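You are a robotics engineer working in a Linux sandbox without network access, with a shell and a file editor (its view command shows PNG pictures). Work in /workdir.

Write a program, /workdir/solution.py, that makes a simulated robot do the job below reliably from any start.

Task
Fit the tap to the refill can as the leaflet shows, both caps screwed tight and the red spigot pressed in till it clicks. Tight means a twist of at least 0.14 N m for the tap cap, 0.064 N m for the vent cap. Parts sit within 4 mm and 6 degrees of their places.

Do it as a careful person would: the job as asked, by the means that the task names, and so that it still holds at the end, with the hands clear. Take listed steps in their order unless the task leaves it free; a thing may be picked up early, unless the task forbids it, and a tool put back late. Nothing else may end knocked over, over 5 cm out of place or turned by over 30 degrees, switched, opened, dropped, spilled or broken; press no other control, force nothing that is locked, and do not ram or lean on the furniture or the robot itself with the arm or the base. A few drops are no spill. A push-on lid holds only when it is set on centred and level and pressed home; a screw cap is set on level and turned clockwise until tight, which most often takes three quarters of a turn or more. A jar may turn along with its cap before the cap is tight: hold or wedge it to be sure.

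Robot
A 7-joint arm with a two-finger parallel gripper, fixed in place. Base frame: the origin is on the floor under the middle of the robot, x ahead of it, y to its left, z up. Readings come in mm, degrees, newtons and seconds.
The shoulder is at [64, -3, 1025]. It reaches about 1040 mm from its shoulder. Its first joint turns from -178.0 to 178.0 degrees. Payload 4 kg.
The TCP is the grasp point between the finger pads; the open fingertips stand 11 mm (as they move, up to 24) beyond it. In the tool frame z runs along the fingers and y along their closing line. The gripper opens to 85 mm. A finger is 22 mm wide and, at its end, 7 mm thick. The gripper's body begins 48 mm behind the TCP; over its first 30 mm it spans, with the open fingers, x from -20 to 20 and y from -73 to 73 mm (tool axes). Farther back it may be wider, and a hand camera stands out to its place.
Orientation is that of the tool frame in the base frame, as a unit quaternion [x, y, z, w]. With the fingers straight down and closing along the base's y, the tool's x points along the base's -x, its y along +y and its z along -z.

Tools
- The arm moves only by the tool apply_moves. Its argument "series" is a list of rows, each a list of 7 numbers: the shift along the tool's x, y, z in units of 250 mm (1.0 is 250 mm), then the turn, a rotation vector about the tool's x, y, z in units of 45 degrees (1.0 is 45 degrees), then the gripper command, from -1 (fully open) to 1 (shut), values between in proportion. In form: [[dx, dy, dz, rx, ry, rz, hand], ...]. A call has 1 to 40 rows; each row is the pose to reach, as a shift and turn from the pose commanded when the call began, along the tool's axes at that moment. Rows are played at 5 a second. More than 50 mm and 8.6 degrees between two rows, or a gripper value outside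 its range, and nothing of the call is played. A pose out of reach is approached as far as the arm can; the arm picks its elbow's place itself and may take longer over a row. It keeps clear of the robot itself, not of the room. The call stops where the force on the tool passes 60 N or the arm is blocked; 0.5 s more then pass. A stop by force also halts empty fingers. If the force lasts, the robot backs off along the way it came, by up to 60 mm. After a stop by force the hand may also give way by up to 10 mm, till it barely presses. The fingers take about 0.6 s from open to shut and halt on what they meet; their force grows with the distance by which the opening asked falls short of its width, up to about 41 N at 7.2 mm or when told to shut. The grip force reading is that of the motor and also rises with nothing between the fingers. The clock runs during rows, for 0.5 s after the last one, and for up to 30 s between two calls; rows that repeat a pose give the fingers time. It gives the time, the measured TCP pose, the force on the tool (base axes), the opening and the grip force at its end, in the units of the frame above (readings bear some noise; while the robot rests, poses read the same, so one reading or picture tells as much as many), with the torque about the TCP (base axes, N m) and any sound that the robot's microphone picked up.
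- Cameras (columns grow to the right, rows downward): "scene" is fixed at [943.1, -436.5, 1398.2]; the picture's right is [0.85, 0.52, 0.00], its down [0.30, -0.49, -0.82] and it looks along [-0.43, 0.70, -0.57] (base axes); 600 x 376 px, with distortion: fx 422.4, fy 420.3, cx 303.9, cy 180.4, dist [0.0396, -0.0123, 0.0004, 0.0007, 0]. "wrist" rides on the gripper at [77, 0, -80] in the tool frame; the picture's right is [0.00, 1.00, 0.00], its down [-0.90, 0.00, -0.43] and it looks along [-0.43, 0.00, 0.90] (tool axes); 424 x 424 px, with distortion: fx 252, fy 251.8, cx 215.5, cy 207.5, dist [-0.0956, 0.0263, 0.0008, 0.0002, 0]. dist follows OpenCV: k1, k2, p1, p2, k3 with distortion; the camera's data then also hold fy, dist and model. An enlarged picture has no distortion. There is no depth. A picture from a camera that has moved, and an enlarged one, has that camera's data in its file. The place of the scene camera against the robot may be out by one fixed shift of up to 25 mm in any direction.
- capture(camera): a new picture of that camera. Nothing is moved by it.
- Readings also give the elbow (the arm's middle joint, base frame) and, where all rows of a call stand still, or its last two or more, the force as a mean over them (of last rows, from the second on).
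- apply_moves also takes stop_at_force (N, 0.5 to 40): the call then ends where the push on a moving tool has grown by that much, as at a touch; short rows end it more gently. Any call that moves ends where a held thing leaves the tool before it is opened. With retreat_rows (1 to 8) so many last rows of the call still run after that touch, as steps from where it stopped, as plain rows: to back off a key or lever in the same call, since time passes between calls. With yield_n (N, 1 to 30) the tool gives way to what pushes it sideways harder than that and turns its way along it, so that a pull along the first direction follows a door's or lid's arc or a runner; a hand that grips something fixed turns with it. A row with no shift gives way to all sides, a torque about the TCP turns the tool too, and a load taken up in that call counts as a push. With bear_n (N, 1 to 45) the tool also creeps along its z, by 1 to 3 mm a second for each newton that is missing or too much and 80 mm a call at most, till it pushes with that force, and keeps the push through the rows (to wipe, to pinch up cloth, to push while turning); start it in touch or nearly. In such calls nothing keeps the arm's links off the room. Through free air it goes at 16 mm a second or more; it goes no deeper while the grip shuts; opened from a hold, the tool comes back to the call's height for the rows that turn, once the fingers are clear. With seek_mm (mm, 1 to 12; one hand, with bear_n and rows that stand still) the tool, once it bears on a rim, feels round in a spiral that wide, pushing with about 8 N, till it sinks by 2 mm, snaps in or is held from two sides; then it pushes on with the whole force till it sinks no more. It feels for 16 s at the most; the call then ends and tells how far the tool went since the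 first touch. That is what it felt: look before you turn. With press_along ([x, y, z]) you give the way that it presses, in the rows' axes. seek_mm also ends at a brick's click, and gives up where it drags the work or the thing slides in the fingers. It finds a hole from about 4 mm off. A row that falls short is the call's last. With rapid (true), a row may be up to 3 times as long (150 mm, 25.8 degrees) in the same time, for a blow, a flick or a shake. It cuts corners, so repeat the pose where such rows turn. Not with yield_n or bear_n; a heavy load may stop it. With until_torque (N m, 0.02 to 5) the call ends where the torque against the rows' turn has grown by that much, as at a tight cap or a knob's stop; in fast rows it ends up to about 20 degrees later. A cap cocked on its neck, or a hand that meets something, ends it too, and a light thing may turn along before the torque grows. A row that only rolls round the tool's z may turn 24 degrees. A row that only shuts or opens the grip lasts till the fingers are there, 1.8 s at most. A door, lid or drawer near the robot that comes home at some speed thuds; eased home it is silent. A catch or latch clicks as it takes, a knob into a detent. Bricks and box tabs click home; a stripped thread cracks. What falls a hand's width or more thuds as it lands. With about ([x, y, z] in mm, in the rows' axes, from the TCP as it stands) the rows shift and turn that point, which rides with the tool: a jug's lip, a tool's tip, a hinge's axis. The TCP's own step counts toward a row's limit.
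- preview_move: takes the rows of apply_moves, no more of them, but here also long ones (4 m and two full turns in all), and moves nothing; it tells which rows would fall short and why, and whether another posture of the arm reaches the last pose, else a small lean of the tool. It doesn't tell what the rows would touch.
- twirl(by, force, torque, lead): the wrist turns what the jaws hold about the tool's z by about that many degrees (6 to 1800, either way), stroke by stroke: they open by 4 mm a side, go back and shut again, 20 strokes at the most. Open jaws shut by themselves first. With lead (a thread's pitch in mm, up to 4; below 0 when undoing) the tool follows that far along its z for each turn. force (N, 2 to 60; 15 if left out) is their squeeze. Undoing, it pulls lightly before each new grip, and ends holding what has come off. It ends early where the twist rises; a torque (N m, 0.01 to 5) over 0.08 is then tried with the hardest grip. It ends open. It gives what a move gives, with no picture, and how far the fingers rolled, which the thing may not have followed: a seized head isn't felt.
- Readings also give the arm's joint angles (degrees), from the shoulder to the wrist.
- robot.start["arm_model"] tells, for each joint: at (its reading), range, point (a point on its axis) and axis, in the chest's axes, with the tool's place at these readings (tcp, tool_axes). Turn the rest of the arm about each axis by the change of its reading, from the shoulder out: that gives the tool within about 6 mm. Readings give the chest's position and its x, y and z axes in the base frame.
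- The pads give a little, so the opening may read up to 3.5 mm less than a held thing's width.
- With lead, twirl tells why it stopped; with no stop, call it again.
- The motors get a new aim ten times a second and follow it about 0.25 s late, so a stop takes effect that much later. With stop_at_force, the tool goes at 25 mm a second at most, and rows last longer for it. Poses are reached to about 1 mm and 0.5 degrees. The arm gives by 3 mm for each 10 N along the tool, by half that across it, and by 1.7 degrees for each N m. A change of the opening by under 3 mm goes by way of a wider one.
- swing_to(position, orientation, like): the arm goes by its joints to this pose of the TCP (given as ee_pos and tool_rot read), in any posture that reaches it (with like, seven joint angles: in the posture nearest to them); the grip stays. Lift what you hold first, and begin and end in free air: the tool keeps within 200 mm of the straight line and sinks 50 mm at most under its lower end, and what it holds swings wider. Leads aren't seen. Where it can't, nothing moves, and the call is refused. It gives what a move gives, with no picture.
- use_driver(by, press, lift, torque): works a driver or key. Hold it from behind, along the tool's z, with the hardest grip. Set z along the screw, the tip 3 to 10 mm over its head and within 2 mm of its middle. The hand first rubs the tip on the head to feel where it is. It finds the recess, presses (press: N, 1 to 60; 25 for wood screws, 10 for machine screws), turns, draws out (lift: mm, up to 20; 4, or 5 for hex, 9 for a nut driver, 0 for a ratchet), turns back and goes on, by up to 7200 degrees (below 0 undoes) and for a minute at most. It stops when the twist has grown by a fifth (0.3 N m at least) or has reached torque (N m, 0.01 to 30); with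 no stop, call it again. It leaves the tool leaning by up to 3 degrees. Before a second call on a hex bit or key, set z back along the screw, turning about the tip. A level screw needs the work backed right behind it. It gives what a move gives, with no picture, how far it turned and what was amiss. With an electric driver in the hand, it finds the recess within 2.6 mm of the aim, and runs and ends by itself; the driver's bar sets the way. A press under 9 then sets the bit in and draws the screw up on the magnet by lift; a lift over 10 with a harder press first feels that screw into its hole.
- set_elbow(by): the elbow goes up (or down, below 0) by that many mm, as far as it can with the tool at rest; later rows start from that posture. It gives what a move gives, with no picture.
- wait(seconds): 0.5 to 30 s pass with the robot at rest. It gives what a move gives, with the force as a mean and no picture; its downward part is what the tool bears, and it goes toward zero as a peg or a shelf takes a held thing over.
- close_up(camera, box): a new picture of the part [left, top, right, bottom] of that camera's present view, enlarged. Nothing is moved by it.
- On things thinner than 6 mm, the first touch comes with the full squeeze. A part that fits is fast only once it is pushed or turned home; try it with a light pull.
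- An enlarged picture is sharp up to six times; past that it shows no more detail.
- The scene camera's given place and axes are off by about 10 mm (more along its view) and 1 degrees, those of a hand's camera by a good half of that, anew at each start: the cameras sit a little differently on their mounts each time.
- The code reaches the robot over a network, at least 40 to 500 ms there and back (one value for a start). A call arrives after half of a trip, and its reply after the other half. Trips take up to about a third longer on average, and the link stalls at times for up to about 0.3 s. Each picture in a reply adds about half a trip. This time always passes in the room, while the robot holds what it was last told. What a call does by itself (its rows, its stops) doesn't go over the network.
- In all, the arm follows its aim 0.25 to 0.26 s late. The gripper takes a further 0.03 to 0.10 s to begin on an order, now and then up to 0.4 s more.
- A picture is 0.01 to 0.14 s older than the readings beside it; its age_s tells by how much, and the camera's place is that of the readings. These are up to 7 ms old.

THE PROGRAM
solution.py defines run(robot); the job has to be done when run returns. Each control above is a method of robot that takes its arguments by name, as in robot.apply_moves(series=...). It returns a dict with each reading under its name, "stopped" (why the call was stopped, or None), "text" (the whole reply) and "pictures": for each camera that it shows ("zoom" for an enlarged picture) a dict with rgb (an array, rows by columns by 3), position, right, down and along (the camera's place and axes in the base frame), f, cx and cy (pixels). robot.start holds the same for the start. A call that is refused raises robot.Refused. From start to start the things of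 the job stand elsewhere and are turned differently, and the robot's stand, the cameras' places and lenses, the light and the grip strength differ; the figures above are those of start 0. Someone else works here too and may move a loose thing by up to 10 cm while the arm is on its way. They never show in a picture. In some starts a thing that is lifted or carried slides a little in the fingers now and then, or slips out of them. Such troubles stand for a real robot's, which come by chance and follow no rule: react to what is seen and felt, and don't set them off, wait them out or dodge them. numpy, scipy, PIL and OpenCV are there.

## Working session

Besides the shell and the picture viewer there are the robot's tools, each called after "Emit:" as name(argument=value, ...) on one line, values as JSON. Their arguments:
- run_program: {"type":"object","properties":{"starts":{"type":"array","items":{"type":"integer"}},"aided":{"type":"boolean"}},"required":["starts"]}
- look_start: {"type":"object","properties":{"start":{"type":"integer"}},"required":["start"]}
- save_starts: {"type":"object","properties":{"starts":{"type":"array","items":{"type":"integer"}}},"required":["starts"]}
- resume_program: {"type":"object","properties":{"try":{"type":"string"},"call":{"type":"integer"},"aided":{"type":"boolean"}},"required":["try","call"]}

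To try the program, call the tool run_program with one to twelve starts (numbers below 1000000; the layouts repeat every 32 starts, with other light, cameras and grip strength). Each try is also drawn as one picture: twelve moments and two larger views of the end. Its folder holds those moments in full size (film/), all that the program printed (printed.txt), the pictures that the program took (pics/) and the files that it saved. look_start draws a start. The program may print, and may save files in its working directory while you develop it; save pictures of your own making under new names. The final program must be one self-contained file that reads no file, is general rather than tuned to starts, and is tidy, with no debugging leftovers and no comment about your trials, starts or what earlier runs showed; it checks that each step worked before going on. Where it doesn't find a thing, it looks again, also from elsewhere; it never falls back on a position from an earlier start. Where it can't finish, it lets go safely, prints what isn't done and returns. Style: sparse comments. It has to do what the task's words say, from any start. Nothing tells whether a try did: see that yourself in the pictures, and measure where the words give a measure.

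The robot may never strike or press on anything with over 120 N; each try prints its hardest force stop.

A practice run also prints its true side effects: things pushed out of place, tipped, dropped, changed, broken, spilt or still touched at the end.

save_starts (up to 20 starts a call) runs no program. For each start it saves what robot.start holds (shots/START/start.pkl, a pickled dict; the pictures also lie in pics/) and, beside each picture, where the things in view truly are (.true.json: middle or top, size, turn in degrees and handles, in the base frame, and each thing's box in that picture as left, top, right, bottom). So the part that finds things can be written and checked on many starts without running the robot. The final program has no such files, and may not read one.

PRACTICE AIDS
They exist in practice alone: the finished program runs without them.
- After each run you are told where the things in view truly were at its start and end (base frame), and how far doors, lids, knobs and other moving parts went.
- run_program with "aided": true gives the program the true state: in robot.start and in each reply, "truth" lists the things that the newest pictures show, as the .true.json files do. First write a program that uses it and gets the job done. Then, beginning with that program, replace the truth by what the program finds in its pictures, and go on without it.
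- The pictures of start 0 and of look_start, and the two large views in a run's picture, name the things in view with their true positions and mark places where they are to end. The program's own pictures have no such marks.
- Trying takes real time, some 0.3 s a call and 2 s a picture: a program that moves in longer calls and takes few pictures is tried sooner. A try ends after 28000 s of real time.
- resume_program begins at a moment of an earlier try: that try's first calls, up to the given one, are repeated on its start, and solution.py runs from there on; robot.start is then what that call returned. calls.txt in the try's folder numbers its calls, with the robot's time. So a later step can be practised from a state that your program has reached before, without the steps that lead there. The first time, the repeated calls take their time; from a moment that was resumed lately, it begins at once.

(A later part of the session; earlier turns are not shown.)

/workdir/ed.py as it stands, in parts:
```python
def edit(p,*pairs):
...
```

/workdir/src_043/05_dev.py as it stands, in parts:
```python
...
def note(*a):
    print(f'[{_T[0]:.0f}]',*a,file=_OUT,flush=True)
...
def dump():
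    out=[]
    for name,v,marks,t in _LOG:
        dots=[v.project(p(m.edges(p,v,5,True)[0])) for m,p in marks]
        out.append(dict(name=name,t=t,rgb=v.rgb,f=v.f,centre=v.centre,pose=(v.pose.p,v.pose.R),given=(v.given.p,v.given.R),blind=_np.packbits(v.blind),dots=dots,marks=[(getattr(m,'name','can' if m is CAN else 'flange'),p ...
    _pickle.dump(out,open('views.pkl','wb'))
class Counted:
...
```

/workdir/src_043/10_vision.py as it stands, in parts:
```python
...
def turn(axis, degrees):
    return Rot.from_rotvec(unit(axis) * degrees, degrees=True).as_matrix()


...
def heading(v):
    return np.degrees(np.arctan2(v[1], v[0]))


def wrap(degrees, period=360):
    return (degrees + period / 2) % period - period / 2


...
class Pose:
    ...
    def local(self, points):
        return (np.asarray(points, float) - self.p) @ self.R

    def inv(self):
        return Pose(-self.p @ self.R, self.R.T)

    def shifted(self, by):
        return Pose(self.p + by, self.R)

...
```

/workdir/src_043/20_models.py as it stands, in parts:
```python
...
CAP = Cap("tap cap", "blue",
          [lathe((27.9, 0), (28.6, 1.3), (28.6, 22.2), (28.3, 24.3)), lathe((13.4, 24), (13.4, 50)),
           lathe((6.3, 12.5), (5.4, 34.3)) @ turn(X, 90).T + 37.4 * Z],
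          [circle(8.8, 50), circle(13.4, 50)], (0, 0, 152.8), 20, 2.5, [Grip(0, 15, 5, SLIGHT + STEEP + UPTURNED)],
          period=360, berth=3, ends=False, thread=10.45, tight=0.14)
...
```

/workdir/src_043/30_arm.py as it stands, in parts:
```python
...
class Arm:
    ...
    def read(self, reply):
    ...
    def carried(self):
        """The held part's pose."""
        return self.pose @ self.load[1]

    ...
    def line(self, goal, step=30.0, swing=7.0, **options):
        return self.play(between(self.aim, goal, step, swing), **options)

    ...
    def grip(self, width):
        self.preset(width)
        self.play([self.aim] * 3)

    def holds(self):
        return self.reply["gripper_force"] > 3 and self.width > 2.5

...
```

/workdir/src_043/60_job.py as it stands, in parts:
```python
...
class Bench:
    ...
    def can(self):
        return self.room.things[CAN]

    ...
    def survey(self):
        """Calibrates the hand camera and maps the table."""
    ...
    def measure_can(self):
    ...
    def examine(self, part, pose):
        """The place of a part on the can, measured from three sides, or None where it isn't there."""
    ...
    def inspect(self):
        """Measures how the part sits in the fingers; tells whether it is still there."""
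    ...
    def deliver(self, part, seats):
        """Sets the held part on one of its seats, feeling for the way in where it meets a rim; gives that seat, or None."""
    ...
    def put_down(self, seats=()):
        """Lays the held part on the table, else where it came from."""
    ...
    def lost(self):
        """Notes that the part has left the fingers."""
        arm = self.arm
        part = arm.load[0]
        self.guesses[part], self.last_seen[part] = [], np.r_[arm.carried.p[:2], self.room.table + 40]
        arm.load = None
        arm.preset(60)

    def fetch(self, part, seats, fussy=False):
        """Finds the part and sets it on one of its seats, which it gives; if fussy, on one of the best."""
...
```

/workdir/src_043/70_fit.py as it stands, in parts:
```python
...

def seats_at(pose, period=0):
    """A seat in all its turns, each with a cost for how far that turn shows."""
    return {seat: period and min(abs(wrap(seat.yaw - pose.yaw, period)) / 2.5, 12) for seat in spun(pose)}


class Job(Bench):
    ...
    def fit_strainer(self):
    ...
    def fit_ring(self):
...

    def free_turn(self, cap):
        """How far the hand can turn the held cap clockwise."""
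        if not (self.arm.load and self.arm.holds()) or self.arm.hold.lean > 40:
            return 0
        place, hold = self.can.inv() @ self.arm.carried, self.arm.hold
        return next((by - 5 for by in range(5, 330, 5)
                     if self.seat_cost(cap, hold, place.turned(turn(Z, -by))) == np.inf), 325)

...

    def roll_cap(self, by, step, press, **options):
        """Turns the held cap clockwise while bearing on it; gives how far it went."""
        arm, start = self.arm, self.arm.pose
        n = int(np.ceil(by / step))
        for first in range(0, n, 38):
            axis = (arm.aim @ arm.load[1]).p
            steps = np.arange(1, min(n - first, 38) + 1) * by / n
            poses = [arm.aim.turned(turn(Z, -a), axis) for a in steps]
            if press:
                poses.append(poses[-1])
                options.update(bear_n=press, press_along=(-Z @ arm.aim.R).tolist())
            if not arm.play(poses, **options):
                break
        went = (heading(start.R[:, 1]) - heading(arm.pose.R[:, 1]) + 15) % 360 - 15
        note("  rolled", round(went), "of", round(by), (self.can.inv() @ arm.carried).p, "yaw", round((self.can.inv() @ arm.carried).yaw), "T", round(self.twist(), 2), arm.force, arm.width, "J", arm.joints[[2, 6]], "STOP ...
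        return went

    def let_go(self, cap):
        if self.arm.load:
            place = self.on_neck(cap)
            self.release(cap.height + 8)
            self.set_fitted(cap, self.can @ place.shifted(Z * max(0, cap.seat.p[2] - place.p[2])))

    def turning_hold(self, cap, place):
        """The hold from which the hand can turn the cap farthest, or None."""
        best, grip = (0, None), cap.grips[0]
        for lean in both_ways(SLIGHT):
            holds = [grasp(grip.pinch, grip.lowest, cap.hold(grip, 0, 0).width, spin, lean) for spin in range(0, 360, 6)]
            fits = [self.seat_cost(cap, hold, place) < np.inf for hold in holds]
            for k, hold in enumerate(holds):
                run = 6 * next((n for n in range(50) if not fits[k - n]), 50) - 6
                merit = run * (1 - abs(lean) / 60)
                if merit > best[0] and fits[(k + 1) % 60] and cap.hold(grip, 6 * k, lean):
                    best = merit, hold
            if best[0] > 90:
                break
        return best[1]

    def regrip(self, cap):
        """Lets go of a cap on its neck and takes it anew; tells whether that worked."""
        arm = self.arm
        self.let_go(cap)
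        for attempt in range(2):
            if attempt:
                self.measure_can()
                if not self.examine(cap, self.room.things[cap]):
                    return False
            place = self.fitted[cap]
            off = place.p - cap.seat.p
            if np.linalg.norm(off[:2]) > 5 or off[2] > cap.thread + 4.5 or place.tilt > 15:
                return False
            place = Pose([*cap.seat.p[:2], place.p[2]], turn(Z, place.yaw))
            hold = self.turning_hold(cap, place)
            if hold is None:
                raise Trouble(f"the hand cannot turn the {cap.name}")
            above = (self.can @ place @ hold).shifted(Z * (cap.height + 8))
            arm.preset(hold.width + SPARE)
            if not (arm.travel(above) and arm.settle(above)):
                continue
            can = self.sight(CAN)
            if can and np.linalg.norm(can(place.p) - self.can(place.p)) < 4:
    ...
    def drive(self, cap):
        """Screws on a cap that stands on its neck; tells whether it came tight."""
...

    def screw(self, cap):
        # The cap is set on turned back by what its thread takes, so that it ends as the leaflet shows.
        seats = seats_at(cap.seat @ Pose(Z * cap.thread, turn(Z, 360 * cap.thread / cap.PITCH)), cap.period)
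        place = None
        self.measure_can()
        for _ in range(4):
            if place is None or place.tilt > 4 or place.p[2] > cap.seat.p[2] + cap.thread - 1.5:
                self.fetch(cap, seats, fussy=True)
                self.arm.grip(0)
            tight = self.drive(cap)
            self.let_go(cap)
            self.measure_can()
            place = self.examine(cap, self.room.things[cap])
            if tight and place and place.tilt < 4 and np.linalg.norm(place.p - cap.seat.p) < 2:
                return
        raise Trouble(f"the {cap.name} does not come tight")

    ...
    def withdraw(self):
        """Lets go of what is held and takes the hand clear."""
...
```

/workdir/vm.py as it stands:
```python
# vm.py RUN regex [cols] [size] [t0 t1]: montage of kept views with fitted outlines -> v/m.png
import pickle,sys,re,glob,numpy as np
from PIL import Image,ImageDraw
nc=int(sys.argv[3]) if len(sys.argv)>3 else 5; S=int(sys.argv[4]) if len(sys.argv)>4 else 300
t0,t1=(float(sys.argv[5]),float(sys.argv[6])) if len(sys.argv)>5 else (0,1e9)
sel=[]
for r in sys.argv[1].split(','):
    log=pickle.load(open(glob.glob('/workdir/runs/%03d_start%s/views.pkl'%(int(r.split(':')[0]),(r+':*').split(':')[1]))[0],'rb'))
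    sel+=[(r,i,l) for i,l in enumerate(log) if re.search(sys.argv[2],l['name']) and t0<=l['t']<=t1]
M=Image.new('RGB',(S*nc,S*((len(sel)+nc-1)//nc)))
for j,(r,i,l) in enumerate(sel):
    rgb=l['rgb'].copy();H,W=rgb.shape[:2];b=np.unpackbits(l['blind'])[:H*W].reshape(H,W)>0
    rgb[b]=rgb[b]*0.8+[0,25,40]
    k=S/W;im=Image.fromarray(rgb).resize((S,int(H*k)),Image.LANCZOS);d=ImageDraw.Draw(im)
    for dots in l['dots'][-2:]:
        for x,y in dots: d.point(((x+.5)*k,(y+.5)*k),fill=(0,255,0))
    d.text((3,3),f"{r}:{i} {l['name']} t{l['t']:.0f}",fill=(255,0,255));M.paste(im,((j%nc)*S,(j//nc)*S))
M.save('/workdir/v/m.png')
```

```bash
cd /workdir && sed -n 100,290p src/30_arm.py; cat src/15_hand.py
```

```text
        if not 330 < np.linalg.norm(w) < self.stretch + slack:
            return False
        z = pose.axis @ self.forearm(w)
        return least_bend < angle(z, Z) < 112 and abs(heading(z)) < 115 and abs(self.roll(pose)) < roll_limit

    def strain(self, pose):
        """A cost for poses near the arm's limits or far from its present roll."""
        w, roll = pose.p - self.hand * pose.axis - self.shoulder, self.roll(pose)
        return (max(0, np.linalg.norm(w) + 18 - self.stretch) / 6 + max(0, 40 - angle(pose.axis, self.forearm(w)[:, 2])) / 10
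                + max(0, abs(roll) - 135) / 15 + abs(roll - self.joints[6]) / 200)

    @property
    def hold(self):
        """The tool's pose on the held part."""
        pose = self.load[1].inv()
        return Hold(pose.p, pose.R, self.width)

    @property
    def carried(self):
        """The held part's pose."""
        return self.pose @ self.load[1]

    def points(self):
        points = hand_points(round(max(self.width, 42.5 * (1 - self.command))))
        if self.load:
            part, held = self.load
            points = np.vstack([points, held(part.points[::8])])
        return points

    def play(self, poses, **options):
        """Plays poses as rows; tells whether they ran to their end."""
        for first in range(0, len(poses), 40):
            chunk = poses[first:first + 40]
            steps = [self.aim.inv() @ pose for pose in chunk]
            rows = [[*(s.p / 250), *(Rot.from_matrix(s.R).as_rotvec(degrees=True) / 45), self.command] for s in steps]
            self.read(self.robot.apply_moves(series=np.array(rows).tolist(), **options))
            miss = np.linalg.norm(self.pose.p - chunk[-1].p)
            if self.stopped or "bear_n" in options or miss > 14:
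                self.aim = self.pose
                return not self.stopped and "bear_n" in options
            self.aim = self.pose if miss > 2.5 > np.linalg.norm(self.force) else chunk[-1]
        return True

    def line(self, goal, step=30.0, swing=7.0, **options):
        return self.play(between(self.aim, goal, step, swing), **options)

    def settle(self, goal):
        """Goes to the goal and takes out what the arm falls short of it; tells whether it got there."""
        if not (self.near(goal, 25) or self.travel(goal)):
            return False
        for _ in range(4):
            self.line(goal, step=15, swing=4)
            miss, twist = self.pose.p - goal.p, Rot.from_matrix(self.pose.R @ goal.R.T).as_rotvec(degrees=True)
            askew = np.linalg.norm(twist) > 0.9
            if self.stopped or np.linalg.norm(miss) < 0.7 and not askew:
                break
            self.aim = Pose(goal.p + 0.6 * miss, Rot.from_rotvec(0.7 * twist * askew, degrees=True).as_matrix() @ goal.R)
        return self.near(goal, 4)

    def near(self, goal, within):
        return np.linalg.norm(self.pose.p - goal.p) < within and turn_between(self.pose, goal) < within

    def rise(self, by):
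        goal = self.aim.shifted(Z * by)
        self.line(goal, step=15)
        if not self.stopped and not self.near(goal, 3):
            self.line(goal, step=15)

    def preset(self, width):
        """Sets the opening that the fingers take during the next move."""
        self.command = float(np.clip(1 - width / 42.5, -1, 1))

    def grip(self, width):
        self.preset(width)
        self.play([self.aim] * 3)

    def holds(self):
        return self.reply["gripper_force"] > 3 and self.width > 2.5

    def rest(self, seconds=0.5):
        self.read(self.robot.wait(seconds=seconds))

    def across(self, first, last, step=40, swing=8):
        """Poses that swing the wrist round the shoulder, and bend and roll it evenly."""
        def state(pose, roll):
            w = pose.p - self.hand * pose.axis - self.shoulder
            z = pose.axis @ self.forearm(w)
            return np.r_[np.hypot(w[0], w[1]), heading(w), w[2], heading(z), angle(z, Z), roll + wrap(self.roll(pose) - roll)]

        def pose_of(s):
            w = turn(Z, s[1]) @ [s[0], 0, s[2]]
            z = self.forearm(w) @ turn(Z, s[3]) @ turn(Y, s[4]) @ Z
            return self.rolled(self.shoulder + w + self.hand * z, z, s[5])

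        a, b, n = state(first, self.joints[6]), state(last, 0), 1
        while n < 200:
            poses = [pose_of(a + (b - a) * k / n) for k in range(1, n + 1)]
            stride = max(max(np.linalg.norm(q.p - p.p) / step, turn_between(p, q) / swing)
                         for p, q in itertools.pairwise([first] + poses))
            if stride < 1:
                break
            n = int(n * stride) + 1
        return poses

    def route(self, goal, level):
        """Poses up to that height of the TCP, across and down to the goal."""
        def raised(pose):
            w = pose.p - self.hand * pose.axis - self.shoulder
            z = min(w[2] + max(level - pose.p[2], 0), max(w[2], 500))
            inward = min(1, np.sqrt((self.stretch + 3) ** 2 - z ** 2) / np.hypot(w[0], w[1]))
            up = np.r_[w[:2] * inward, z]
            along = self.forearm(up)[:, 2]
            unbend = turn(np.cross(pose.axis, along), max(0, angle(pose.axis, along) - 112))
            return pose.shifted(up - w).turned(unbend, self.shoulder + up)

        first, last = raised(self.aim), raised(goal)
        return between(self.aim, first, 38) + self.across(first, last) + between(last, goal, 38)

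    def wanted(self, poses, goal, most):
        """The gap to keep at each pose on the way to the goal: near either end no more than there is."""
        points = self.points()
        return np.minimum(most, np.min([self.room.gap(end(points)) - 2 + np.linalg.norm([q.p - end.p for q in poses], axis=1) / 4
                                        for end in (self.aim, goal)], axis=0))

    def low_route(self, goal, via):
        """Poses that take the held part past a point to the goal, each as low as is clear; or None."""
        def over(pose, point):
            return pose.shifted((point - pose(held.p)) * [1, 1, 0])

        held, points = self.load[1], self.points()
        start, turned = self.aim(held.p), over(goal, via)
        swing = [self.aim] + self.across(self.aim, turned.shifted(Z * (start - turned(held.p))[2]), 20, 6)
        poses = [over(pose, point) for pose, point in zip(swing, np.linspace(start, via, len(swing)))]
        poses = [Pose([*q.p[:2], self.aim.p[2]], q.R) for q in poses] + between(turned, goal, 20)
        levels = np.arange(self.room.table + 20, self.room.table + 380, 12)
        heights = []
        for pose, want in zip(poses, self.wanted(poses, goal, 18)):
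            blocked = self.room.gap(pose(points) + (levels - pose.p[2])[:, None, None] * Z) < want
            heights.append(levels[blocked].max(initial=levels[0]) + 12)
        heights = maximum_filter1d(heights, 3)
        heights[len(swing):] = np.maximum.accumulate(heights[len(swing):])
        poses = [self.aim] + [Pose([*q.p[:2], z], q.R) for q, z in zip(poses, heights)] + [goal]
        poses = [pose for a, b in itertools.pairwise(poses) for pose in between(a, b, 24)]
        return poses if heights.max() < levels[-1] and all(self.reaches(q, 175, 10, 10) for q in poses[::2]) else None

    def follow(self, poses):
        self.play(poses + poses[-1:] * 2)
        if not self.stopped and abs(self.joints[2]) > 42:
            self.read(self.robot.set_elbow(by=250))
            self.aim = self.pose

    def lowest_route(self, goal):
        points, best = self.points(), None
        for level in min(self.aim.p[2], goal.p[2]) + np.arange(0, 400, 45):
            poses = self.route(goal, level)
            lack = np.maximum(self.wanted(poses, goal, 28) - self.room.gap(np.array([q(points) for q in poses])), 0)
            if best is None or lack @ lack < 0.9 * best[0]:
                best = lack @ lack, poses
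            if best[0] < 4:
                break
        note("travel", len(best[1]), round(self.room.gap(np.array([q(points) for q in best[1]]), table=False).min(), 1), goal.p, round(self.roll(goal)))  # DEV
        return best[1]

    def untangle(self):
        """Brings a shoulder or wrist that has flipped over back, high up, where both are nearly straight."""
        bearing, roll = heading(self.pose.p - self.shoulder), np.copysign(90, self.roll(self.pose))
        w = turn(Z, bearing) @ [340, 0, 330]
        z = self.forearm(w) @ turn(Y, 18) @ Z
        pose = self.rolled(self.shoulder + w + self.hand * z, z, roll)
        self.follow(self.lowest_route(pose))
        note("!! untangle", self.joints, self.pose.p)  # DEV
        if self.pose.p[2] > pose.p[2] - 50:
            with contextlib.suppress(self.robot.Refused):
                self.read(self.robot.swing_to(position=pose.p.tolist(), orientation=Rot.from_matrix(pose.R).as_quat().tolist(),
                                              like=[bearing, 6, 0, 100, 0, 18, roll]))
                self.aim = self.pose
        note("!! untangled", self.joints, self.pose.p)  # DEV

    def travel(self, goal):
        """Goes to the goal at the lowest level that is clear; tells whether it got there."""
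        for attempt in range(3):
            if attempt == 2 or self.joints[5] < 0 or abs(wrap(self.joints[0] - heading(self.pose.p - self.shoulder))) > 90:
                self.untangle()
            self.follow(self.lowest_route(goal))
            if self.stopped or self.near(goal, 10):
                break
        return self.near(goal, 10)


# ---------------------------------------------------------------- the hand, in the tool frame

SPARE = 14  # the fingers open by this much more than a part is wide


def tip(width):
    """How far the fingertips stand beyond the TCP at that opening."""
    return np.sqrt(57.15 ** 2 - (width / 2 - 5.85) ** 2) - 32.85


def finger_bodies(width):
    """Each finger's pad and the links behind it."""
    end, half, out = tip(width), width / 2, 62 + width / 8
    for side in ([1, 1, 1], [1, -1, 1]):
        yield np.vstack([box((-11, 11), (half, half + 7.5), [end]), box((-11, 11), (half, half + 14), [end - 38])]) * side
        yield np.vstack([box((-19, 19), (half, half + 22), [end - 38]), box((-20, 20), (0, out), (-48, -80))]) * side


@functools.cache
def hand_points(width):
    """Points over the surface of the fingers, the camera and the wrist."""
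    def grid(xs, ys, zs, step):
        return box(*(np.linspace(a, b, int(np.ceil((b - a) / step)) + 1) for a, b in (xs, ys, zs)))

    end, half, out = tip(width), width / 2, 62 + width / 8
    finger = np.vstack([box((-11, 0, 11), (half, half + 7.5), [end]),
                        box((-11, 11), (half + 1, half + 10), [end - 12]),
                        box((-11, 11), (half + 1, half + 14), [end - 25]),
                        box((-19, 0, 19), (half + 2, half + 22), [end - 40]),
                        box((-16, 0, 16), [(half + 22 + out) / 2], [(end - 40 - 48) / 2]),
                        box((-20, 0, 20), (12, 30, 48, out), [-48]), box((-20, 0, 20), [out], (-64, -80))])
    return np.vstack([finger, finger * [1, -1, 1],
                      grid((60, 98), (-16, 16), (-98, -62), 19), grid((-58, -38), (-16, 16), (-115, -75), 21),
                      grid((50, 78), (-52, 52), (-160, -128), 35), circle(38, -80, n=10),
                      *(circle(47, z, n=10) for z in (-120, -170, -220, -270)), circle(60, -320, n=10)])


@functools.cache
def margins(width):
    """The room that each of the hand's points wants: none at the fingertips, more farther back."""
    return np.clip((tip(width) - hand_points(width)[:, 2] - 5) / 5, 0, 12)


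class Hold(Pose):
    """The tool's pose in a part's frame, with the width between the pads; `leeway` scales the room that it wants."""

    def __init__(self, p, R, width, leeway=1.0):
        super().__init__(p, R)
        self.width, self.leeway = round(width), leeway

    @property
    def lean(self):
        return 180 - self.tilt


def grasp(pinch, lowest, width, spin, lean):
    """Pads on the z axis at height `pinch`, reaching down to `lowest`; they close along `spin` and lean about it."""
    y = turn(Z, spin) @ X
    z = turn(y, lean) @ -Z
    room = (pinch - lowest - 11 * abs(np.sin(np.radians(lean)))) / np.cos(np.radians(min(abs(lean), 60)))
    bite = np.clip(room, min(pinch - lowest, 6 if 60 < abs(lean) < 120 else 4), 12)
    return Hold(pinch * Z - (tip(width) - bite) * z, np.array([np.cross(y, z), y, z]).T, width)


def nip(lowest, width, spin, lean):
    """A leaning hold of a flat thing by the pads' lower corners, which reach down to `lowest`."""
    R = grasp(0, 0, width, spin, lean).R
    return Hold((lowest + 1.5 * abs(R[2, 0])) * Z - R @ [-9.5 * np.sign(R[2, 0]), 0, tip(width)], R, width)


def flipped(hold):
    """The same hold with the camera on the other side."""
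    return Hold(hold.p, hold.R @ turn(Z, 180), hold.width)
```

```bash
cd /workdir && cat > /tmp/e.py <<'E'
exec(open('/workdir/ed.py').read())
edit('70_fit.py',('''    def free_turn(self, cap):
        """How far the hand can turn the held cap clockwise."""
''','''    def free_turn(self, cap, way=ON):
        """How far the hand can turn the held cap that way."""
'''),("place.turned(turn(Z, -by))) == np.inf), 325)","place.turned(turn(Z, way * by))) == np.inf), 325)"),
('''    def roll_cap(self, by, step, press, **options):
        """Turns the held cap clockwise while bearing on it; gives how far it went."""
''','''    def roll_cap(self, by, step, press, way=ON, **options):
        """Turns the held cap while bearing on it; gives how far it went."""
'''),("arm.aim.turned(turn(Z, -a), axis)","arm.aim.turned(turn(Z, way * a), axis)"),
("went = (heading(start.R[:, 1]) - heading(arm.pose.R[:, 1]) + 15) % 360 - 15","went = (way * (heading(arm.pose.R[:, 1]) - heading(start.R[:, 1])) + 15) % 360 - 15"),
('''    def turning_hold(self, cap, place):
        """The hold from which the hand can turn the cap farthest, or None."""
''','''    def turning_hold(self, cap, place, way):
        """The hold from which the hand can turn the cap farthest that way, or None."""
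'''),("if not fits[k - n]), 50)","if not fits[(k + way * n) % 60]), 50)"),("fits[(k + 1) % 60] and","fits[(k - way) % 60] and"),
("def regrip(self, cap):","def regrip(self, cap, way=ON):"),("self.turning_hold(cap, place)","self.turning_hold(cap, place, way)"),
('''def seats_at(pose''','''ON, OFF = -1, 1  # the ways in which a cap turns, seen from above


def seats_at(pose'''),
('''    def screw(self, cap):
''','''    def unscrew(self, cap, by):
        """Turns a tight cap back by that much; tells whether that worked."""
        turned = 0
        for _ in range(20):
            if self.free_turn(cap, OFF) < 10 and not self.regrip(cap, OFF):
                break
            tight = turned < 30
            turned += self.roll_cap(min(max(self.free_turn(cap, OFF), 5), 36 if tight else by - turned), 4, 18 if tight else 2, OFF)
            if turned > by - 3:
                return self.arm.holds()
        return False

    def screw(self, cap):
'''))
E
python3 /tmp/e.py; cat > e21.py <<'E'

def run(robot):
    robot = Counted(robot)
    job = Job(robot);arm=job.arm
    try:
        job.survey();job.fit_strainer();job.fit_ring()
        cap=CAP
        seats = seats_at(cap.seat @ Pose(Z * cap.thread, turn(Z, 360 * cap.thread / cap.PITCH)), cap.period)
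        job.measure_can();job.fetch(cap,seats,fussy=True);arm.grip(0);how='first'
        for k in range(5):
            y0=(job.can.inv()@arm.carried).yaw
            tight=job.drive(cap);job.let_go(cap);job.measure_can();place=job.examine(cap,job.room.things[cap])
            note('CYCLE',how,'set',round(y0),'end',round(place.yaw,1),'turn',round(752+wrap(y0-place.yaw-32)),'z',round(place.p[2],2),tight)
            if k==4: break
            how=('stay','lift','lift','stay')[k]
            ok=job.unscrew(cap,720+wrap(y0-place.yaw)+40)
            note('UNSCREWED',ok,job.can.local(arm.carried.p),arm.force)
            if how=='lift':
                free=arm.line(arm.aim.shifted(Z*20),step=4,stop_at_force=8)
                note('LIFT',free,arm.force,arm.holds())
                if not (job.inspect() and job.deliver(cap,seats)):
                    note('NO DELIVER');job.put_down(seats) if arm.holds() else job.lost();job.fetch(cap,seats,fussy=True)
                arm.grip(0)
    except Exception:
        import traceback; traceback.print_exc(file=_OUT)
    dump()
    job.withdraw()
E
./build.sh e21.py
```

```text
(no output)
```

Emit:
run_program(starts=[54,18])

```text
start 54: the program ran to its end; ended at 1780 s after 784 calls; force stops 0; side effects: none; picture: runs/044_start54/film.png
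truly, at the start (base frame, mm): refill can middle [464.0, 360.0, 823.0], turned 54.0 degrees; strainer cup middle [555.0, 267.0, 761.0], turned -126.0 degrees; sealing ring middle [614.0, 15.0, 764.0], turned -39.0 degrees; tap cap middle [463.0, 163.0, 765.0], turned -18.0 degrees; tap spigot middle [646.0, 180.0, 761.0], turned -46.0 degrees; vent cap middle [514.0, 57.0, 748.0], turned -16.0 degrees; soap bar middle [67.0, 463.0, 751.0], turned -41.0 degrees; sample flask middle [133.0, 524.0, 750.0], turned -48.0 degrees; soap paste tub middle [197.0, 593.0, 750.0], turned -45.0 degrees
truly, at the end (base frame, mm): refill can middle [414.0, 275.0, 823.0], turned -10.0 degrees; tap cap middle [349.0, 283.0, 928.0], turned -17.0 degrees; tap spigot middle [646.0, 180.0, 761.0], turned -46.0 degrees; vent cap middle [514.0, 57.0, 748.0], turned -16.0 degrees; soap bar middle [67.0, 463.0, 751.0], turned -41.0 degrees; sample flask middle [133.0, 524.0, 750.0], turned -48.0 degrees; soap paste tub middle [197.0, 593.0, 750.0], turned -45.0 degrees

start 18: the program ran to its end; ended at 1609 s after 655 calls; force stops 0; side effects: none; picture: runs/044_start18/film.png
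truly, at the start (base frame, mm): refill can middle [300.0, 508.0, 823.0], turned -97.0 degrees; strainer cup middle [613.0, 64.0, 761.0], turned 116.0 degrees; sealing ring middle [469.0, 205.0, 764.0], turned -49.0 degrees; tap cap middle [374.0, 341.0, 765.0], turned 93.0 degrees; tap spigot middle [563.0, 309.0, 771.0], turned 165.0 degrees; vent cap middle [709.0, 156.0, 748.0], turned -90.0 degrees
truly, at the end (base frame, mm): refill can middle [312.0, 517.0, 823.0], turned -93.0 degrees; tap cap middle [311.0, 582.0, 918.0], turned -90.0 degrees; tap spigot middle [563.0, 309.0, 771.0], turned 165.0 degrees; vent cap middle [709.0, 156.0, 748.0], turned -90.0 degrees
```

```bash
cd /workdir && for s in 54 18; do echo == $s; grep -E 'CYCLE|UNSCREWED|LIFT|NO DELIVER|Error|Trouble|make room' runs/044_start$s/notes.txt | cut -c1-160; done; awk '/CYCLE first/{f=1} f' runs/044_start54/notes.txt | grep -E 'rolled|regrip|CYCLE|UNS|LIFT|lowered|^\[[0-9]*\] can|!!' | cut -c1-150 | head -70
```

```text
== 54
[413] CYCLE first set 29 end -1.3 turn 750 z 152.69 True
[522] UNSCREWED True [ -0.49  -0.49 162.68] [0.  0.  0.6]
[650] CYCLE stay set 74 end 28.9 turn 765 z 153.08 True
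[784] UNSCREWED True [  0.1   -0.55 163.46] [ 0.3 -0.6  3. ]
[785] LIFT True [0.3 0.3 0.2] True
[1076] CYCLE lift set 32 end -0.7 turn 753 z 152.73 False
[1174] UNSCREWED False [ -0.    -0.   160.55] [-2.81 -2.73  1.19]
[1175] LIFT False [ 1.2 -0.6  0.5] True
[1254] NO DELIVER
    note('NO DELIVER');job.put_down(seats) if arm.holds() else job.lost();job.fetch(cap,seats,fussy=True)
    raise Trouble(f"the {part.name} could not be brought to the can")
<run_path>.Trouble: the tap cap could not be brought to the can
== 18
[480] CYCLE first set 33 end 1.8 turn 751 z 152.6 True
[593] UNSCREWED True [  0.26   0.24 162.35] [-3.1  0.5  2.3]
[756] CYCLE stay set 74 end 25.4 turn 769 z 152.82 True
[893] UNSCREWED True [ -0.3   -0.22 162.74] [-1.6 -0.3  1.9]
[894] LIFT True [0.3 0.3 0.5] True
[1065] CYCLE lift set 27 end -5.2 turn 753 z 152.7 True
[1178] UNSCREWED True [  0.1   -0.12 163.07] [-0.8 -3.   2. ]
[1180] LIFT True [ 0.2  0.5 -0.3] True
[1335] CYCLE lift set 33 end -0.6 turn 753 z 152.67 True
[1449] UNSCREWED True [ -0.28  -0.23 163.46] [-0.4  1.3  1.6]
[1597] CYCLE stay set 65 end 2.3 turn 783 z 152.63 True
[413] CYCLE first set 29 end -1.3 turn 750 z 152.69 True
[422]   regrip lean 0 [ 0.    0.   -0.08] -0.1 1.0 0.91
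[432]   rolled 36 of 36 [  0.33   0.36 145.81] yaw 35 T -0.05 [-3.7 -2.1 15.6] 53.9 J [ 17.8 -80.2] 
[446]   rolled 245 of 245 [  0.61  -0.04 148.82] yaw -80 T -0.06 [2.7 0.9 2.3] 53.9 J [-46.5 130. ] 
[464]   regrip lean 0 [0.  0.  3.6] 5.3 1.0 0.93
[490]   rolled 305 of 305 [ -0.21   0.17 160.6 ] yaw -130 T -0.03 [-1.   0.4  2.5] 56.7 J [-58. 124.] 
[502]   regrip lean 0 [ 0.    0.   -0.02] -0.1 0.99 0.87
[522]   rolled 204 of 204 [ -0.49  -0.49 162.68] yaw 74 T 0.02 [0.  0.  0.6] 55.7 J [-53.3 101.9] 
[522] UNSCREWED True [ -0.49  -0.49 162.68] [0.  0.  0.6]
[538]   rolled 285 of 285 [ -0.29  -0.49 158.08] yaw 149 T -0.01 [-2.2 -0.2  8.3] 54.5 J [  20.9 -144.5] 
[553] !! ['travel', 'regrip']  {'out of reach, approached as far as the arm can': 'row 1'}
[554]   regrip lean 0 [0.   0.   1.88] 4.5 0.99 0.88
[576]   rolled 280 of 280 [ -0.16  -0.37 155.67] yaw -126 T 0.04 [-0.8 -1.8  6.6] 56.3 J [  46.4 -134.1] 
[594]   regrip lean 0 [ 0.    0.   -0.16] -0.4 1.0 0.89
[609]   rolled 123 of 123 [  0.6    0.52 153.51] yaw 111 T 0.03 [ 0.5 -1.4  7.5] 55.1 J [13.6 18.7] 
[612]   rolled 36 of 36 [  0.75  -0.04 152.62] yaw 75 T 0.05 [-0.3 -2.2 12.4] 55.1 J [ 22.1 -13.2] 
[615]   rolled 36 of 36 [  0.33  -0.6  151.21] yaw 39 T 0.05 [-0.3 -1.8 11.2] 54.9 J [ 30.6 -44.5] 
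[617] !! ['roll_cap', 'drive'] stopped in row 3: the torque grew by the amount asked; the commanded pose is now the measu 
[617]   rolled 4 of 36 [  0.14  -0.08 151.02] yaw 35 T -0.06 [-0.8 -0.5 -0.2] 54.2 J [ 31.5 -48.3] STOP
[618]   rolled 2 of 3 [  0.3   -0.8  148.92] yaw 33 T 0.4 [-2.3 -2.6 12.7] 55.0 J [ 31.9 -50. ] 
[620]   rolled 3 of 3 [  0.6   -1.14 146.52] yaw 30 T 0.43 [-2.5 -3.4 15.5] 55.5 J [ 32.5 -52.3] 
[636] can [425.31 306.66 739.48] 54.38 sup [0.97, 0.85, 0.93]
[650] CYCLE stay set 74 end 28.9 turn 765 z 153.08 True
[659]   regrip lean 0 [ 0.    0.   -0.38] 0.4 0.99 0.88
[669]   rolled 36 of 36 [ -0.08  -0.81 144.99] yaw 65 T -0.03 [-0.3 -1.5 13.5] 53.9 J [ 19.8 -48. ] 
[681]   rolled 215 of 215 [  0.41  -0.43 147.79] yaw -80 T -0.03 [2.9 2.1 3.1] 53.9 J [-38.1 135.7] 
[699]   regrip lean 0 [0.  0.  3.3] 4.1 1.0 0.93
[726]   rolled 305 of 305 [  0.47  -0.29 160.3 ] yaw -131 T -0.03 [0.2 1.2 1. ] 56.7 J [-52.2 128.7] 
[740]   regrip lean 0 [0.  0.  0.3] 0.3 1.0 0.87
[759]   rolled 230 of 230 [ -0.09  -0.11 163.21] yaw 100 T 0.01 [0.1 0.4 2.9] 55.1 J [-56.2 126.1] 
[775]   regrip lean 0 [0.   0.   0.34] 1.9 0.96 0.93
[784]   rolled 19 of 19 [  0.1   -0.55 163.46] yaw 121 T 0.01 [ 0.3 -0.6  3. ] 57.0 J [   4.3 -127.7] 
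[784] UNSCREWED True [  0.1   -0.55 163.46] [ 0.3 -0.6  3. ]
[785] LIFT True [0.3 0.3 0.2] True
[802] !! ['carry', 'hover']  {'out of reach, approached as far as the arm can': 'row 1'}
[808]   lowered [ 0.19  0.48 -0.04] 0.4 [ 0.1 -0.1 -0.2] False
[827]   rolled 300 of 300 [ -0.3    0.3  159.02] yaw 92 T 0.03 [-4.1 -1.9  6.7] 56.1 J [  55.6 -129.7] 
[843]   regrip lean 0 [0.   0.   0.43] -6.4 1.0 0.91
[867]   rolled 305 of 305 [ -0.13  -0.02 155.16] yaw 141 T 0.01 [-2.7  0.5  8.1] 56.4 J [  55.4 -126.2] 
[881]   regrip lean 0 [ 0.    0.   -0.38] 0.5 1.0 0.87
[892]   rolled 70 of 70 [  0.54   0.74 153.88] yaw 71 T 0.05 [-3.7 -3.9  6. ] 55.4 J [11.9 49.9] 
[895]   rolled 36 of 36 [  1.44   0.74 152.88] yaw 35 T 0.01 [-3.2 -4.4 11.5] 55.4 J [20.1 18.3] 
[899] !! ['roll_cap', 'drive'] stopped in row 10: the torque grew by the amount asked; the commanded pose is now the meas 
[899]   rolled 35 of 36 [  1.66  -0.11 151.88] yaw 0 T -0.07 [ 0.1 -0.4  0.6] 55.0 J [ 28.2 -12.5] STOP
[900]   rolled 2 of 3 [  1.99  -0.7  149.58] yaw -2 T 0.33 [-2.3 -2.3 14.8] 55.5 J [ 28.7 -14.6] 
[901]   rolled 3 of 3 [  2.62  -1.15 146.58] yaw -5 T 0.31 [-2.3 -2.5 15.3] 55.9 J [ 29.2 -16.6] 
[903]   rolled 3 of 3 [  2.99  -1.92 143.68] yaw -8 T 0.32 [-0.9 -4.6 15.8] 56.6 J [ 29.9 -19.3] 
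[904]   rolled 3 of 3 [  2.88  -2.29 141.28] yaw -11 T 0.3 [ 0.7 -4.  13.1] 56.9 J [ 30.8 -22.3] 
[916]   regrip lean 0 [ 0.    0.   -0.13] 6.6 1.0 0.9
[926]   rolled 3 of 3 [  0.29  -0.58 150.37] yaw -7 T 0.09 [-3.  -5.7 15.4] 56.8 J [ -8.  129.4] 
[928]   rolled 3 of 3 [  0.59  -0.97 147.87] yaw -10 T -0.02 [-0.5 -4.5 14.2] 56.8 J [ -7.3 126.8] 
[929]   rolled 3 of 3 [  0.73  -1.72 144.47] yaw -14 T -0.08 [-1.4 -5.3 14.3] 56.0 J [ -6.4 123.4] 
[931]   rolled 3 of 3 [  0.75  -1.7  141.17] yaw -17 T -0.09 [-0.5 -5.5 14.4] 55.6 J [ -5.7 121. ] 
[940]   regrip lean 0 [0.   0.   0.13] 12.0 1.0 0.9
[950] !! ['roll_cap', 'drive'] stopped in row 2: the torque grew by the amount asked; the commanded pose is now the measu 
[950]   rolled 1 of 36 [  0.53  -0.61 152.43] yaw -6 T -0.08 [2.6 1.4 0.2] 56.7 J [-10.3 130.1] STOP
[951]   rolled 3 of 3 [  0.72  -1.03 151.13] yaw -8 T 0.06 [-0.2 -1.6 14.9] 56.7 J [ -9.8 127.8] 
[953]   rolled 3 of 3 [  0.56  -1.21 147.43] yaw -11 T 0.0 [-0.6 -5.4 14.1] 56.4 J [ -8.9 124.8] 
[954]   rolled 3 of 3 [  0.65  -1.14 144.03] yaw -14 T -0.06 [-0.4 -5.2 15.4] 55.5 J [ -8.2 122.1] 
[956]   rolled 3 of 3 [  0.46  -1.45 140.63] yaw -17 T 0.01 [-1.4 -4.2 15.4] 55.0 J [ -7.4 119.3] 
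[965]   regrip lean 0 [0.   0.   0.03] 15.5 1.0 0.9
[972] !! ['roll_cap', 'drive'] stopped in row 2: the torque grew by the amount asked; the commanded pose is now the measu 
[972]   rolled 1 of 36 [  0.67  -0.45 152.43] yaw -3 T 0.03 [1.6 1.2 0.9] 56.5 J [-11.9 128.4] STOP
[974]   rolled 3 of 3 [  0.7   -0.81 151.13] yaw -6 T 0.04 [-2.1 -1.8 14.5] 56.2 J [-11.3 126.2] 
[975]   rolled 3 of 3 [  0.75  -1.04 147.23] yaw -9 T -0.05 [-0.1 -2.8 13.2] 56.1 J [-10.6 123.4] 
[976]   rolled 3 of 3 [  0.77  -1.21 143.93] yaw -12 T -0.09 [-1.2 -4.2 14.8] 55.6 J [ -9.9 120.8] 
[978]   rolled 3 of 3 [  0.92  -1.48 141.03] yaw -15 T 0.01 [-1.5 -3.4 15.6] 54.4 J [ -9.1 118.1] 
[987]   regrip lean 0 [ 0.    0.   -0.15] 13.3 0.96 0.9
[994] !! ['roll_cap', 'drive'] stopped in row 2: the torque grew by the amount asked; the commanded pose is now the measu 
[994]   rolled 2 of 36 [  0.56  -0.82 152.25] yaw -3 T -0.0 [ 2.1  1.6 -0.3] 56.9 J [-12.8 129.9] STOP
```

```bash
cd /workdir && awk '/CYCLE lift/{f=1} f' runs/044_start54/notes.txt | grep -vE 'travel|attune|candidate' | cut -c1-170 | head -48; echo; awk '/CYCLE first/{f=1} f' runs/044_start18/notes.txt | grep -E 'rolled|regrip l|CYCLE|UNS' | cut -c1-130 | head -12
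```

```text
[1076] CYCLE lift set 32 end -0.7 turn 753 z 152.73 False
[1088]   target [ 0.45 -0.12  0.  ] -0.01 0.97 0.95
[1088]   regrip lean 0 [0.   0.   0.18] 0.1 1.0 0.91
[1088]    check [-0.09  0.02  0.  ] 1.0
[1099]   rolled 36 of 36 [  0.55   0.49 146.11] yaw 36 T -0.06 [-3.  -0.1 16. ] 53.9 J [ 15.8 -79.2] 
[1113]   rolled 245 of 245 [ -0.23   0.1  148.6 ] yaw -79 T -0.06 [0.3 0.  3.9] 53.9 J [-47.6 130.3] 
[1130]   target [-0.43  0.17  0.  ] 0.24 1.0 0.94
[1130]   regrip lean 0 [0.   0.   3.53] -11.3 1.0 0.93
[1130]    check [ 0.   -0.04  0.  ] 1.0
[1155]   rolled 305 of 305 [  0.17  -0.   160.53] yaw -146 T -0.03 [-0.1 -0.9  2.5] 56.6 J [-58.7 124.7] 
[1168]   target [-0.01 -0.13  0.  ] -0.14 0.99 0.89
[1168]   regrip lean 0 [0.   0.   0.02] 16.6 1.0 0.89
[1168]    check [ 0.02 -0.01  0.  ] 1.0
[1174] UNSCREWED False [ -0.    -0.   160.55] [-2.81 -2.73  1.19]
[1175] LIFT False [ 1.2 -0.6  0.5] True
[1175]   in hand [-0.09  1.38  0.14] [-0.15  0.26 -0.02] 1.0 0.8 0.88 55.2
[1175] carry 5 [(31, 4), (31, 4), (31, 4), (31, 4), (31, 4)]
[1187] !! ['carry', 'hover']  {'out of reach, approached as far as the arm can': 'row 1'}
[1192]   in hand [-0.45  0.39  3.58] [ -2.57 -11.37  44.74] 1.0 0.94 0.88 54.6
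[1192]   target [  3.58 -12.87   0.  ] 18.5 0.19 0.93
[1214] can [440.85 247.32 690.43] 60.57 sup [0.06, 0.15, 0.1]
[1228] can [430.29 270.66 739.98] -7.2 overlap 0.79
[1242] can [430.52 271.05 740.04] -7.33 sup [0.81, 0.85, 0.99]
[1242] carry 11 [(24, 26), (30, 41), (31, 43), (37, 52), (39, 88), (40, 66), (30, 41), (26, 32), (25, 28), (26, 32), (28, 39)]
[1254] !! ['carry', 'hover']  {'out of reach, approached as far as the arm can': 'row 1'}
[1254] NO DELIVER
[1283]   recognise tap cap [398.78 489.62 677.43] tilt 76.7 yaw 50 sup 0.14 ov 0.0 sh 0.0
[1331]   recognise tap cap [222.74 327.68 686.92] tilt 88.4 yaw 106 sup 0.15 ov 0.0 sh 0.0
[1381]   recognise tap cap [394.51 214.81 696.83] tilt 96.6 yaw -10 sup 0.15 ov 0.0 sh 0.0
[1438]   recognise tap cap [356.79 293.02 927.32] tilt 0.2 yaw -18 sup 0.98 ov 0.89 sh 0.9
[1457]   recognise tap cap [356.68 292.92 927.48] tilt 0.1 yaw -18 sup 0.99 ov 0.89 sh 0.89
[1457]   holds 143 0.3
[1457] pick tap cap lean 0 w 57 tool lean 0 leeway 1.0 roll 42
[1469]   hover [0.16 0.32 0.  ] 0.99 0.87
[1474]   gripped 54.7 13.0 [-0.67  0.08  0.15]
[1490]   recognise tap cap [355.82 291.68 927.06] tilt 0.1 yaw -21 sup 0.98 ov 0.9 sh 0.9
[1490]   holds 142 0.3
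[1490] pick tap cap lean 0 w 57 tool lean 0 leeway 1.0 roll -20
[1503]   hover [ 0.06 -0.05  0.  ] 0.96 0.89
[1508]   gripped 56.2 17.4 [-0.01 -0.02  0.02]
[1525]   recognise tap cap [354.56 290.6  927.13] tilt 0.2 yaw -20 sup 0.99 ov 0.91 sh 0.91
[1525]   holds 141 3.4
[1525] pick tap cap lean 21 w 57 tool lean 21 leeway 1.0 roll -122
[1536]   hover [0.2  0.07 0.  ] 1.0 0.92
[1540]   gripped 55.4 17.4 [-0.21  0.4   0.26]
[1557]   recognise tap cap [354.07 289.96 927.37] tilt 0.1 yaw -20 sup 0.94 ov 0.89 sh 0.89
[1557]   holds 141 5.4
[1557] pick tap cap lean 0 w 57 tool lean 0 leeway 1.0 roll -20

[480] CYCLE first set 33 end 1.8 turn 751 z 152.6 True
[490]   regrip lean 0 [ 0.    0.   -0.33] 0.9 0.92 0.8
[499]   rolled 36 of 36 [ -0.53  -0.49 152.57] yaw 39 T -0.04 [-2.9 -2.8 17.4] 55.6 J [-17.4 -92.5] 
[514]   rolled 245 of 245 [  0.41   0.53 156.07] yaw -77 T -0.01 [-2.6 -2.7  2. ] 55.6 J [-58.3 136.3] 
[530]   regrip lean 0 [0.  0.  0.1] 0.5 1.0 0.82
[555]   rolled 310 of 310 [  0.28  -0.1  160.37] yaw -126 T -0.03 [-3.9 -1.   3.2] 57.0 J [-57.6 136.5] 
[574]   regrip lean 0 [ 0.    0.   -0.13] -0.1 0.97 0.84
[593]   rolled 200 of 200 [  0.26   0.24 162.35] yaw 74 T 0.0 [-3.1  0.5  2.3] 55.0 J [-45.7  30. ] 
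[593] UNSCREWED True [  0.26   0.24 162.35] [-3.1  0.5  2.3]
[606]   rolled 205 of 205 [  0.06   0.73 159.65] yaw -131 T 0.04 [-1.9 -1.1  7.2] 54.6 J [   0.6 -156.9] 
[624]   regrip lean 0 [ 0.    0.   -0.37] -4.1 0.92 0.87
[650]   rolled 295 of 295 [  0.5   -0.13 155.28] yaw -70 T 0.03 [-0.9 -4.1  6.5] 54.4 J [  37.  -143.1] 
```

```bash
cd /workdir && awk '$1>1166 && $1<1176' runs/044_start54/trace.txt | cut -c1-230; echo; awk '$1>898 && $1<932' runs/044_start54/trace.txt | grep -E 'roll_cap|grip<' | cut -c1-200;  for d in runs/04[03]_start*; do echo -n "$d "; grep 'roll_cap<tighten_cap' $d/trace.txt | head -1 | sed 's/.* w \([0-9.]* [0-9.]*\).*/\1/'; done; python3 vm.py 44:54 regrip 4 350 1080 1175
```

```text
1166.8 play<line<settle p [426.0, 307.0, 981.8] yaw 131.5 lean 0.3 F [-0.22, 0.01, -0.25] T [-0.01, -0.01, 0.01] w 71.2 0.1 q [40, 26, 0, 85, 0, 69, -88]  
1167.6 play<line<settle p [426.0, 306.8, 982.8] yaw 131.5 lean 0.3 F [-0.7, -0.4, -0.4] T [0.01, -0.01, 0.0] w 71.2 0.1 q [40, 26, 0, 85, 0, 69, -88]  
1169.3 play<line<settle p [426.1, 307.0, 980.4] yaw 131.5 lean 0.3 F [0.4, 0.8, -0.1] T [-0.01, 0.0, 0.02] w 71.2 0.0 q [40, 26, 0, 85, 0, 69, -88]  
1172.2 play<line<regrip p [426.5, 307.0, 924.5] yaw 131.5 lean 0.1 F [0.2, -0.2, 0.3] T [0.02, -0.02, 0.04] w 71.2 0.1 q [39, 29, -2, 91, 1, 60, -89]  
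1173.7 play<grip<regrip p [425.0, 305.7, 924.8] yaw 131.6 lean 0.3 F [-2.81, -2.73, 1.19] T [0.08, -0.09, 0.03] w 60.8 22.2 q [39, 29, -2, 91, 1, 59, -89]  
1174.8 play<line<run p [426.2, 306.5, 926.4] yaw 131.6 lean 0.6 F [1.2, -0.6, 0.5] T [-0.01, -0.06, 0.01] w 55.2 22.2 q [39, 29, -2, 91, 1, 59, -89] stopped in row 3: the force on the tool changed by as much as was aske 

898.7 play<roll_cap<drive p [427.3, 306.9, 915.9] yaw -167.4 lean 0.6 F [0.1, -0.4, 0.6] T [-0.21, 0.05, -0.07] w 55.0 20.4 q [58, 31, 28, 93, -16, 60, -12] stopped in row 10: the torque grew by the a
900.1 play<roll_cap<tighten_cap p [427.8, 306.8, 913.6] yaw -169.7 lean 0.9 F [-2.3, -2.3, 14.8] T [-0.13, 0.1, 0.33] w 55.5 21.9 q [59, 31, 29, 93, -17, 59, -15]  
901.4 play<roll_cap<tighten_cap p [428.5, 307.0, 910.6] yaw -172.3 lean 1.0 F [-2.3, -2.5, 15.3] T [-0.06, 0.08, 0.31] w 55.9 22.2 q [59, 32, 29, 93, -17, 58, -17]  
902.8 play<roll_cap<tighten_cap p [429.3, 306.9, 907.7] yaw -175.5 lean 0.9 F [-0.9, -4.6, 15.8] T [-0.15, 0.06, 0.32] w 56.6 21.7 q [59, 32, 30, 94, -18, 58, -19]  
904.2 play<roll_cap<tighten_cap p [429.4, 306.6, 905.3] yaw -178.7 lean 1.2 F [0.7, -4.0, 13.1] T [-0.27, 0.05, 0.3] w 56.9 22.0 q [60, 32, 31, 94, -18, 58, -22]  
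906.6 play<grip<release p [429.4, 306.6, 905.3] yaw -178.7 lean 1.2 F [0.1, -0.16, 0.34] T [-0.01, 0.0, 0.03] w 72.9 0.0 q [60, 32, 31, 94, -18, 58, -22]  
924.8 play<grip<regrip p [426.4, 306.8, 916.9] yaw -4.0 lean 0.3 F [0.03, -1.95, 1.5] T [0.12, 0.0, -0.16] w 56.8 21.2 q [34, 30, -9, 91, 5, 59, 132]  
926.0 play<roll_cap<tighten_cap p [426.9, 306.7, 914.6] yaw -6.8 lean 0.2 F [-3.0, -5.7, 15.4] T [-0.14, 0.03, 0.09] w 56.8 21.3 q [34, 30, -8, 92, 5, 58, 129]  
927.6 play<roll_cap<tighten_cap p [427.5, 306.7, 912.1] yaw -9.9 lean 0.2 F [-0.5, -4.5, 14.2] T [-0.09, 0.12, -0.02] w 56.8 21.4 q [35, 31, -7, 91, 4, 58, 127]  
929.1 play<roll_cap<tighten_cap p [427.9, 306.4, 908.7] yaw -13.2 lean 0.6 F [-1.4, -5.3, 14.3] T [-0.03, 0.07, -0.08] w 56.0 19.6 q [36, 31, -6, 92, 4, 57, 123]  
930.7 play<roll_cap<tighten_cap p [428.0, 306.4, 905.4] yaw -16.1 lean 0.4 F [-0.5, -5.5, 14.4] T [-0.1, 0.07, -0.09] w 55.6 18.6 q [36, 31, -6, 92, 4, 57, 121]  
runs/040_start16 54.3 43.7
runs/040_start17 55.5 35.3
runs/040_start18 54.7 43.7
runs/040_start19 55.4 28.7
runs/040_start20 55.9 39.1
runs/040_start21 56.8 27.0
runs/043_start27 55.5 23.3
runs/043_start54 55.3 21.7
runs/043_start55 55.6 36.4
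runs/043_start56 56.6 42.8
runs/043_start57 55.5 29.8
runs/043_start58 54.6 31.5
```

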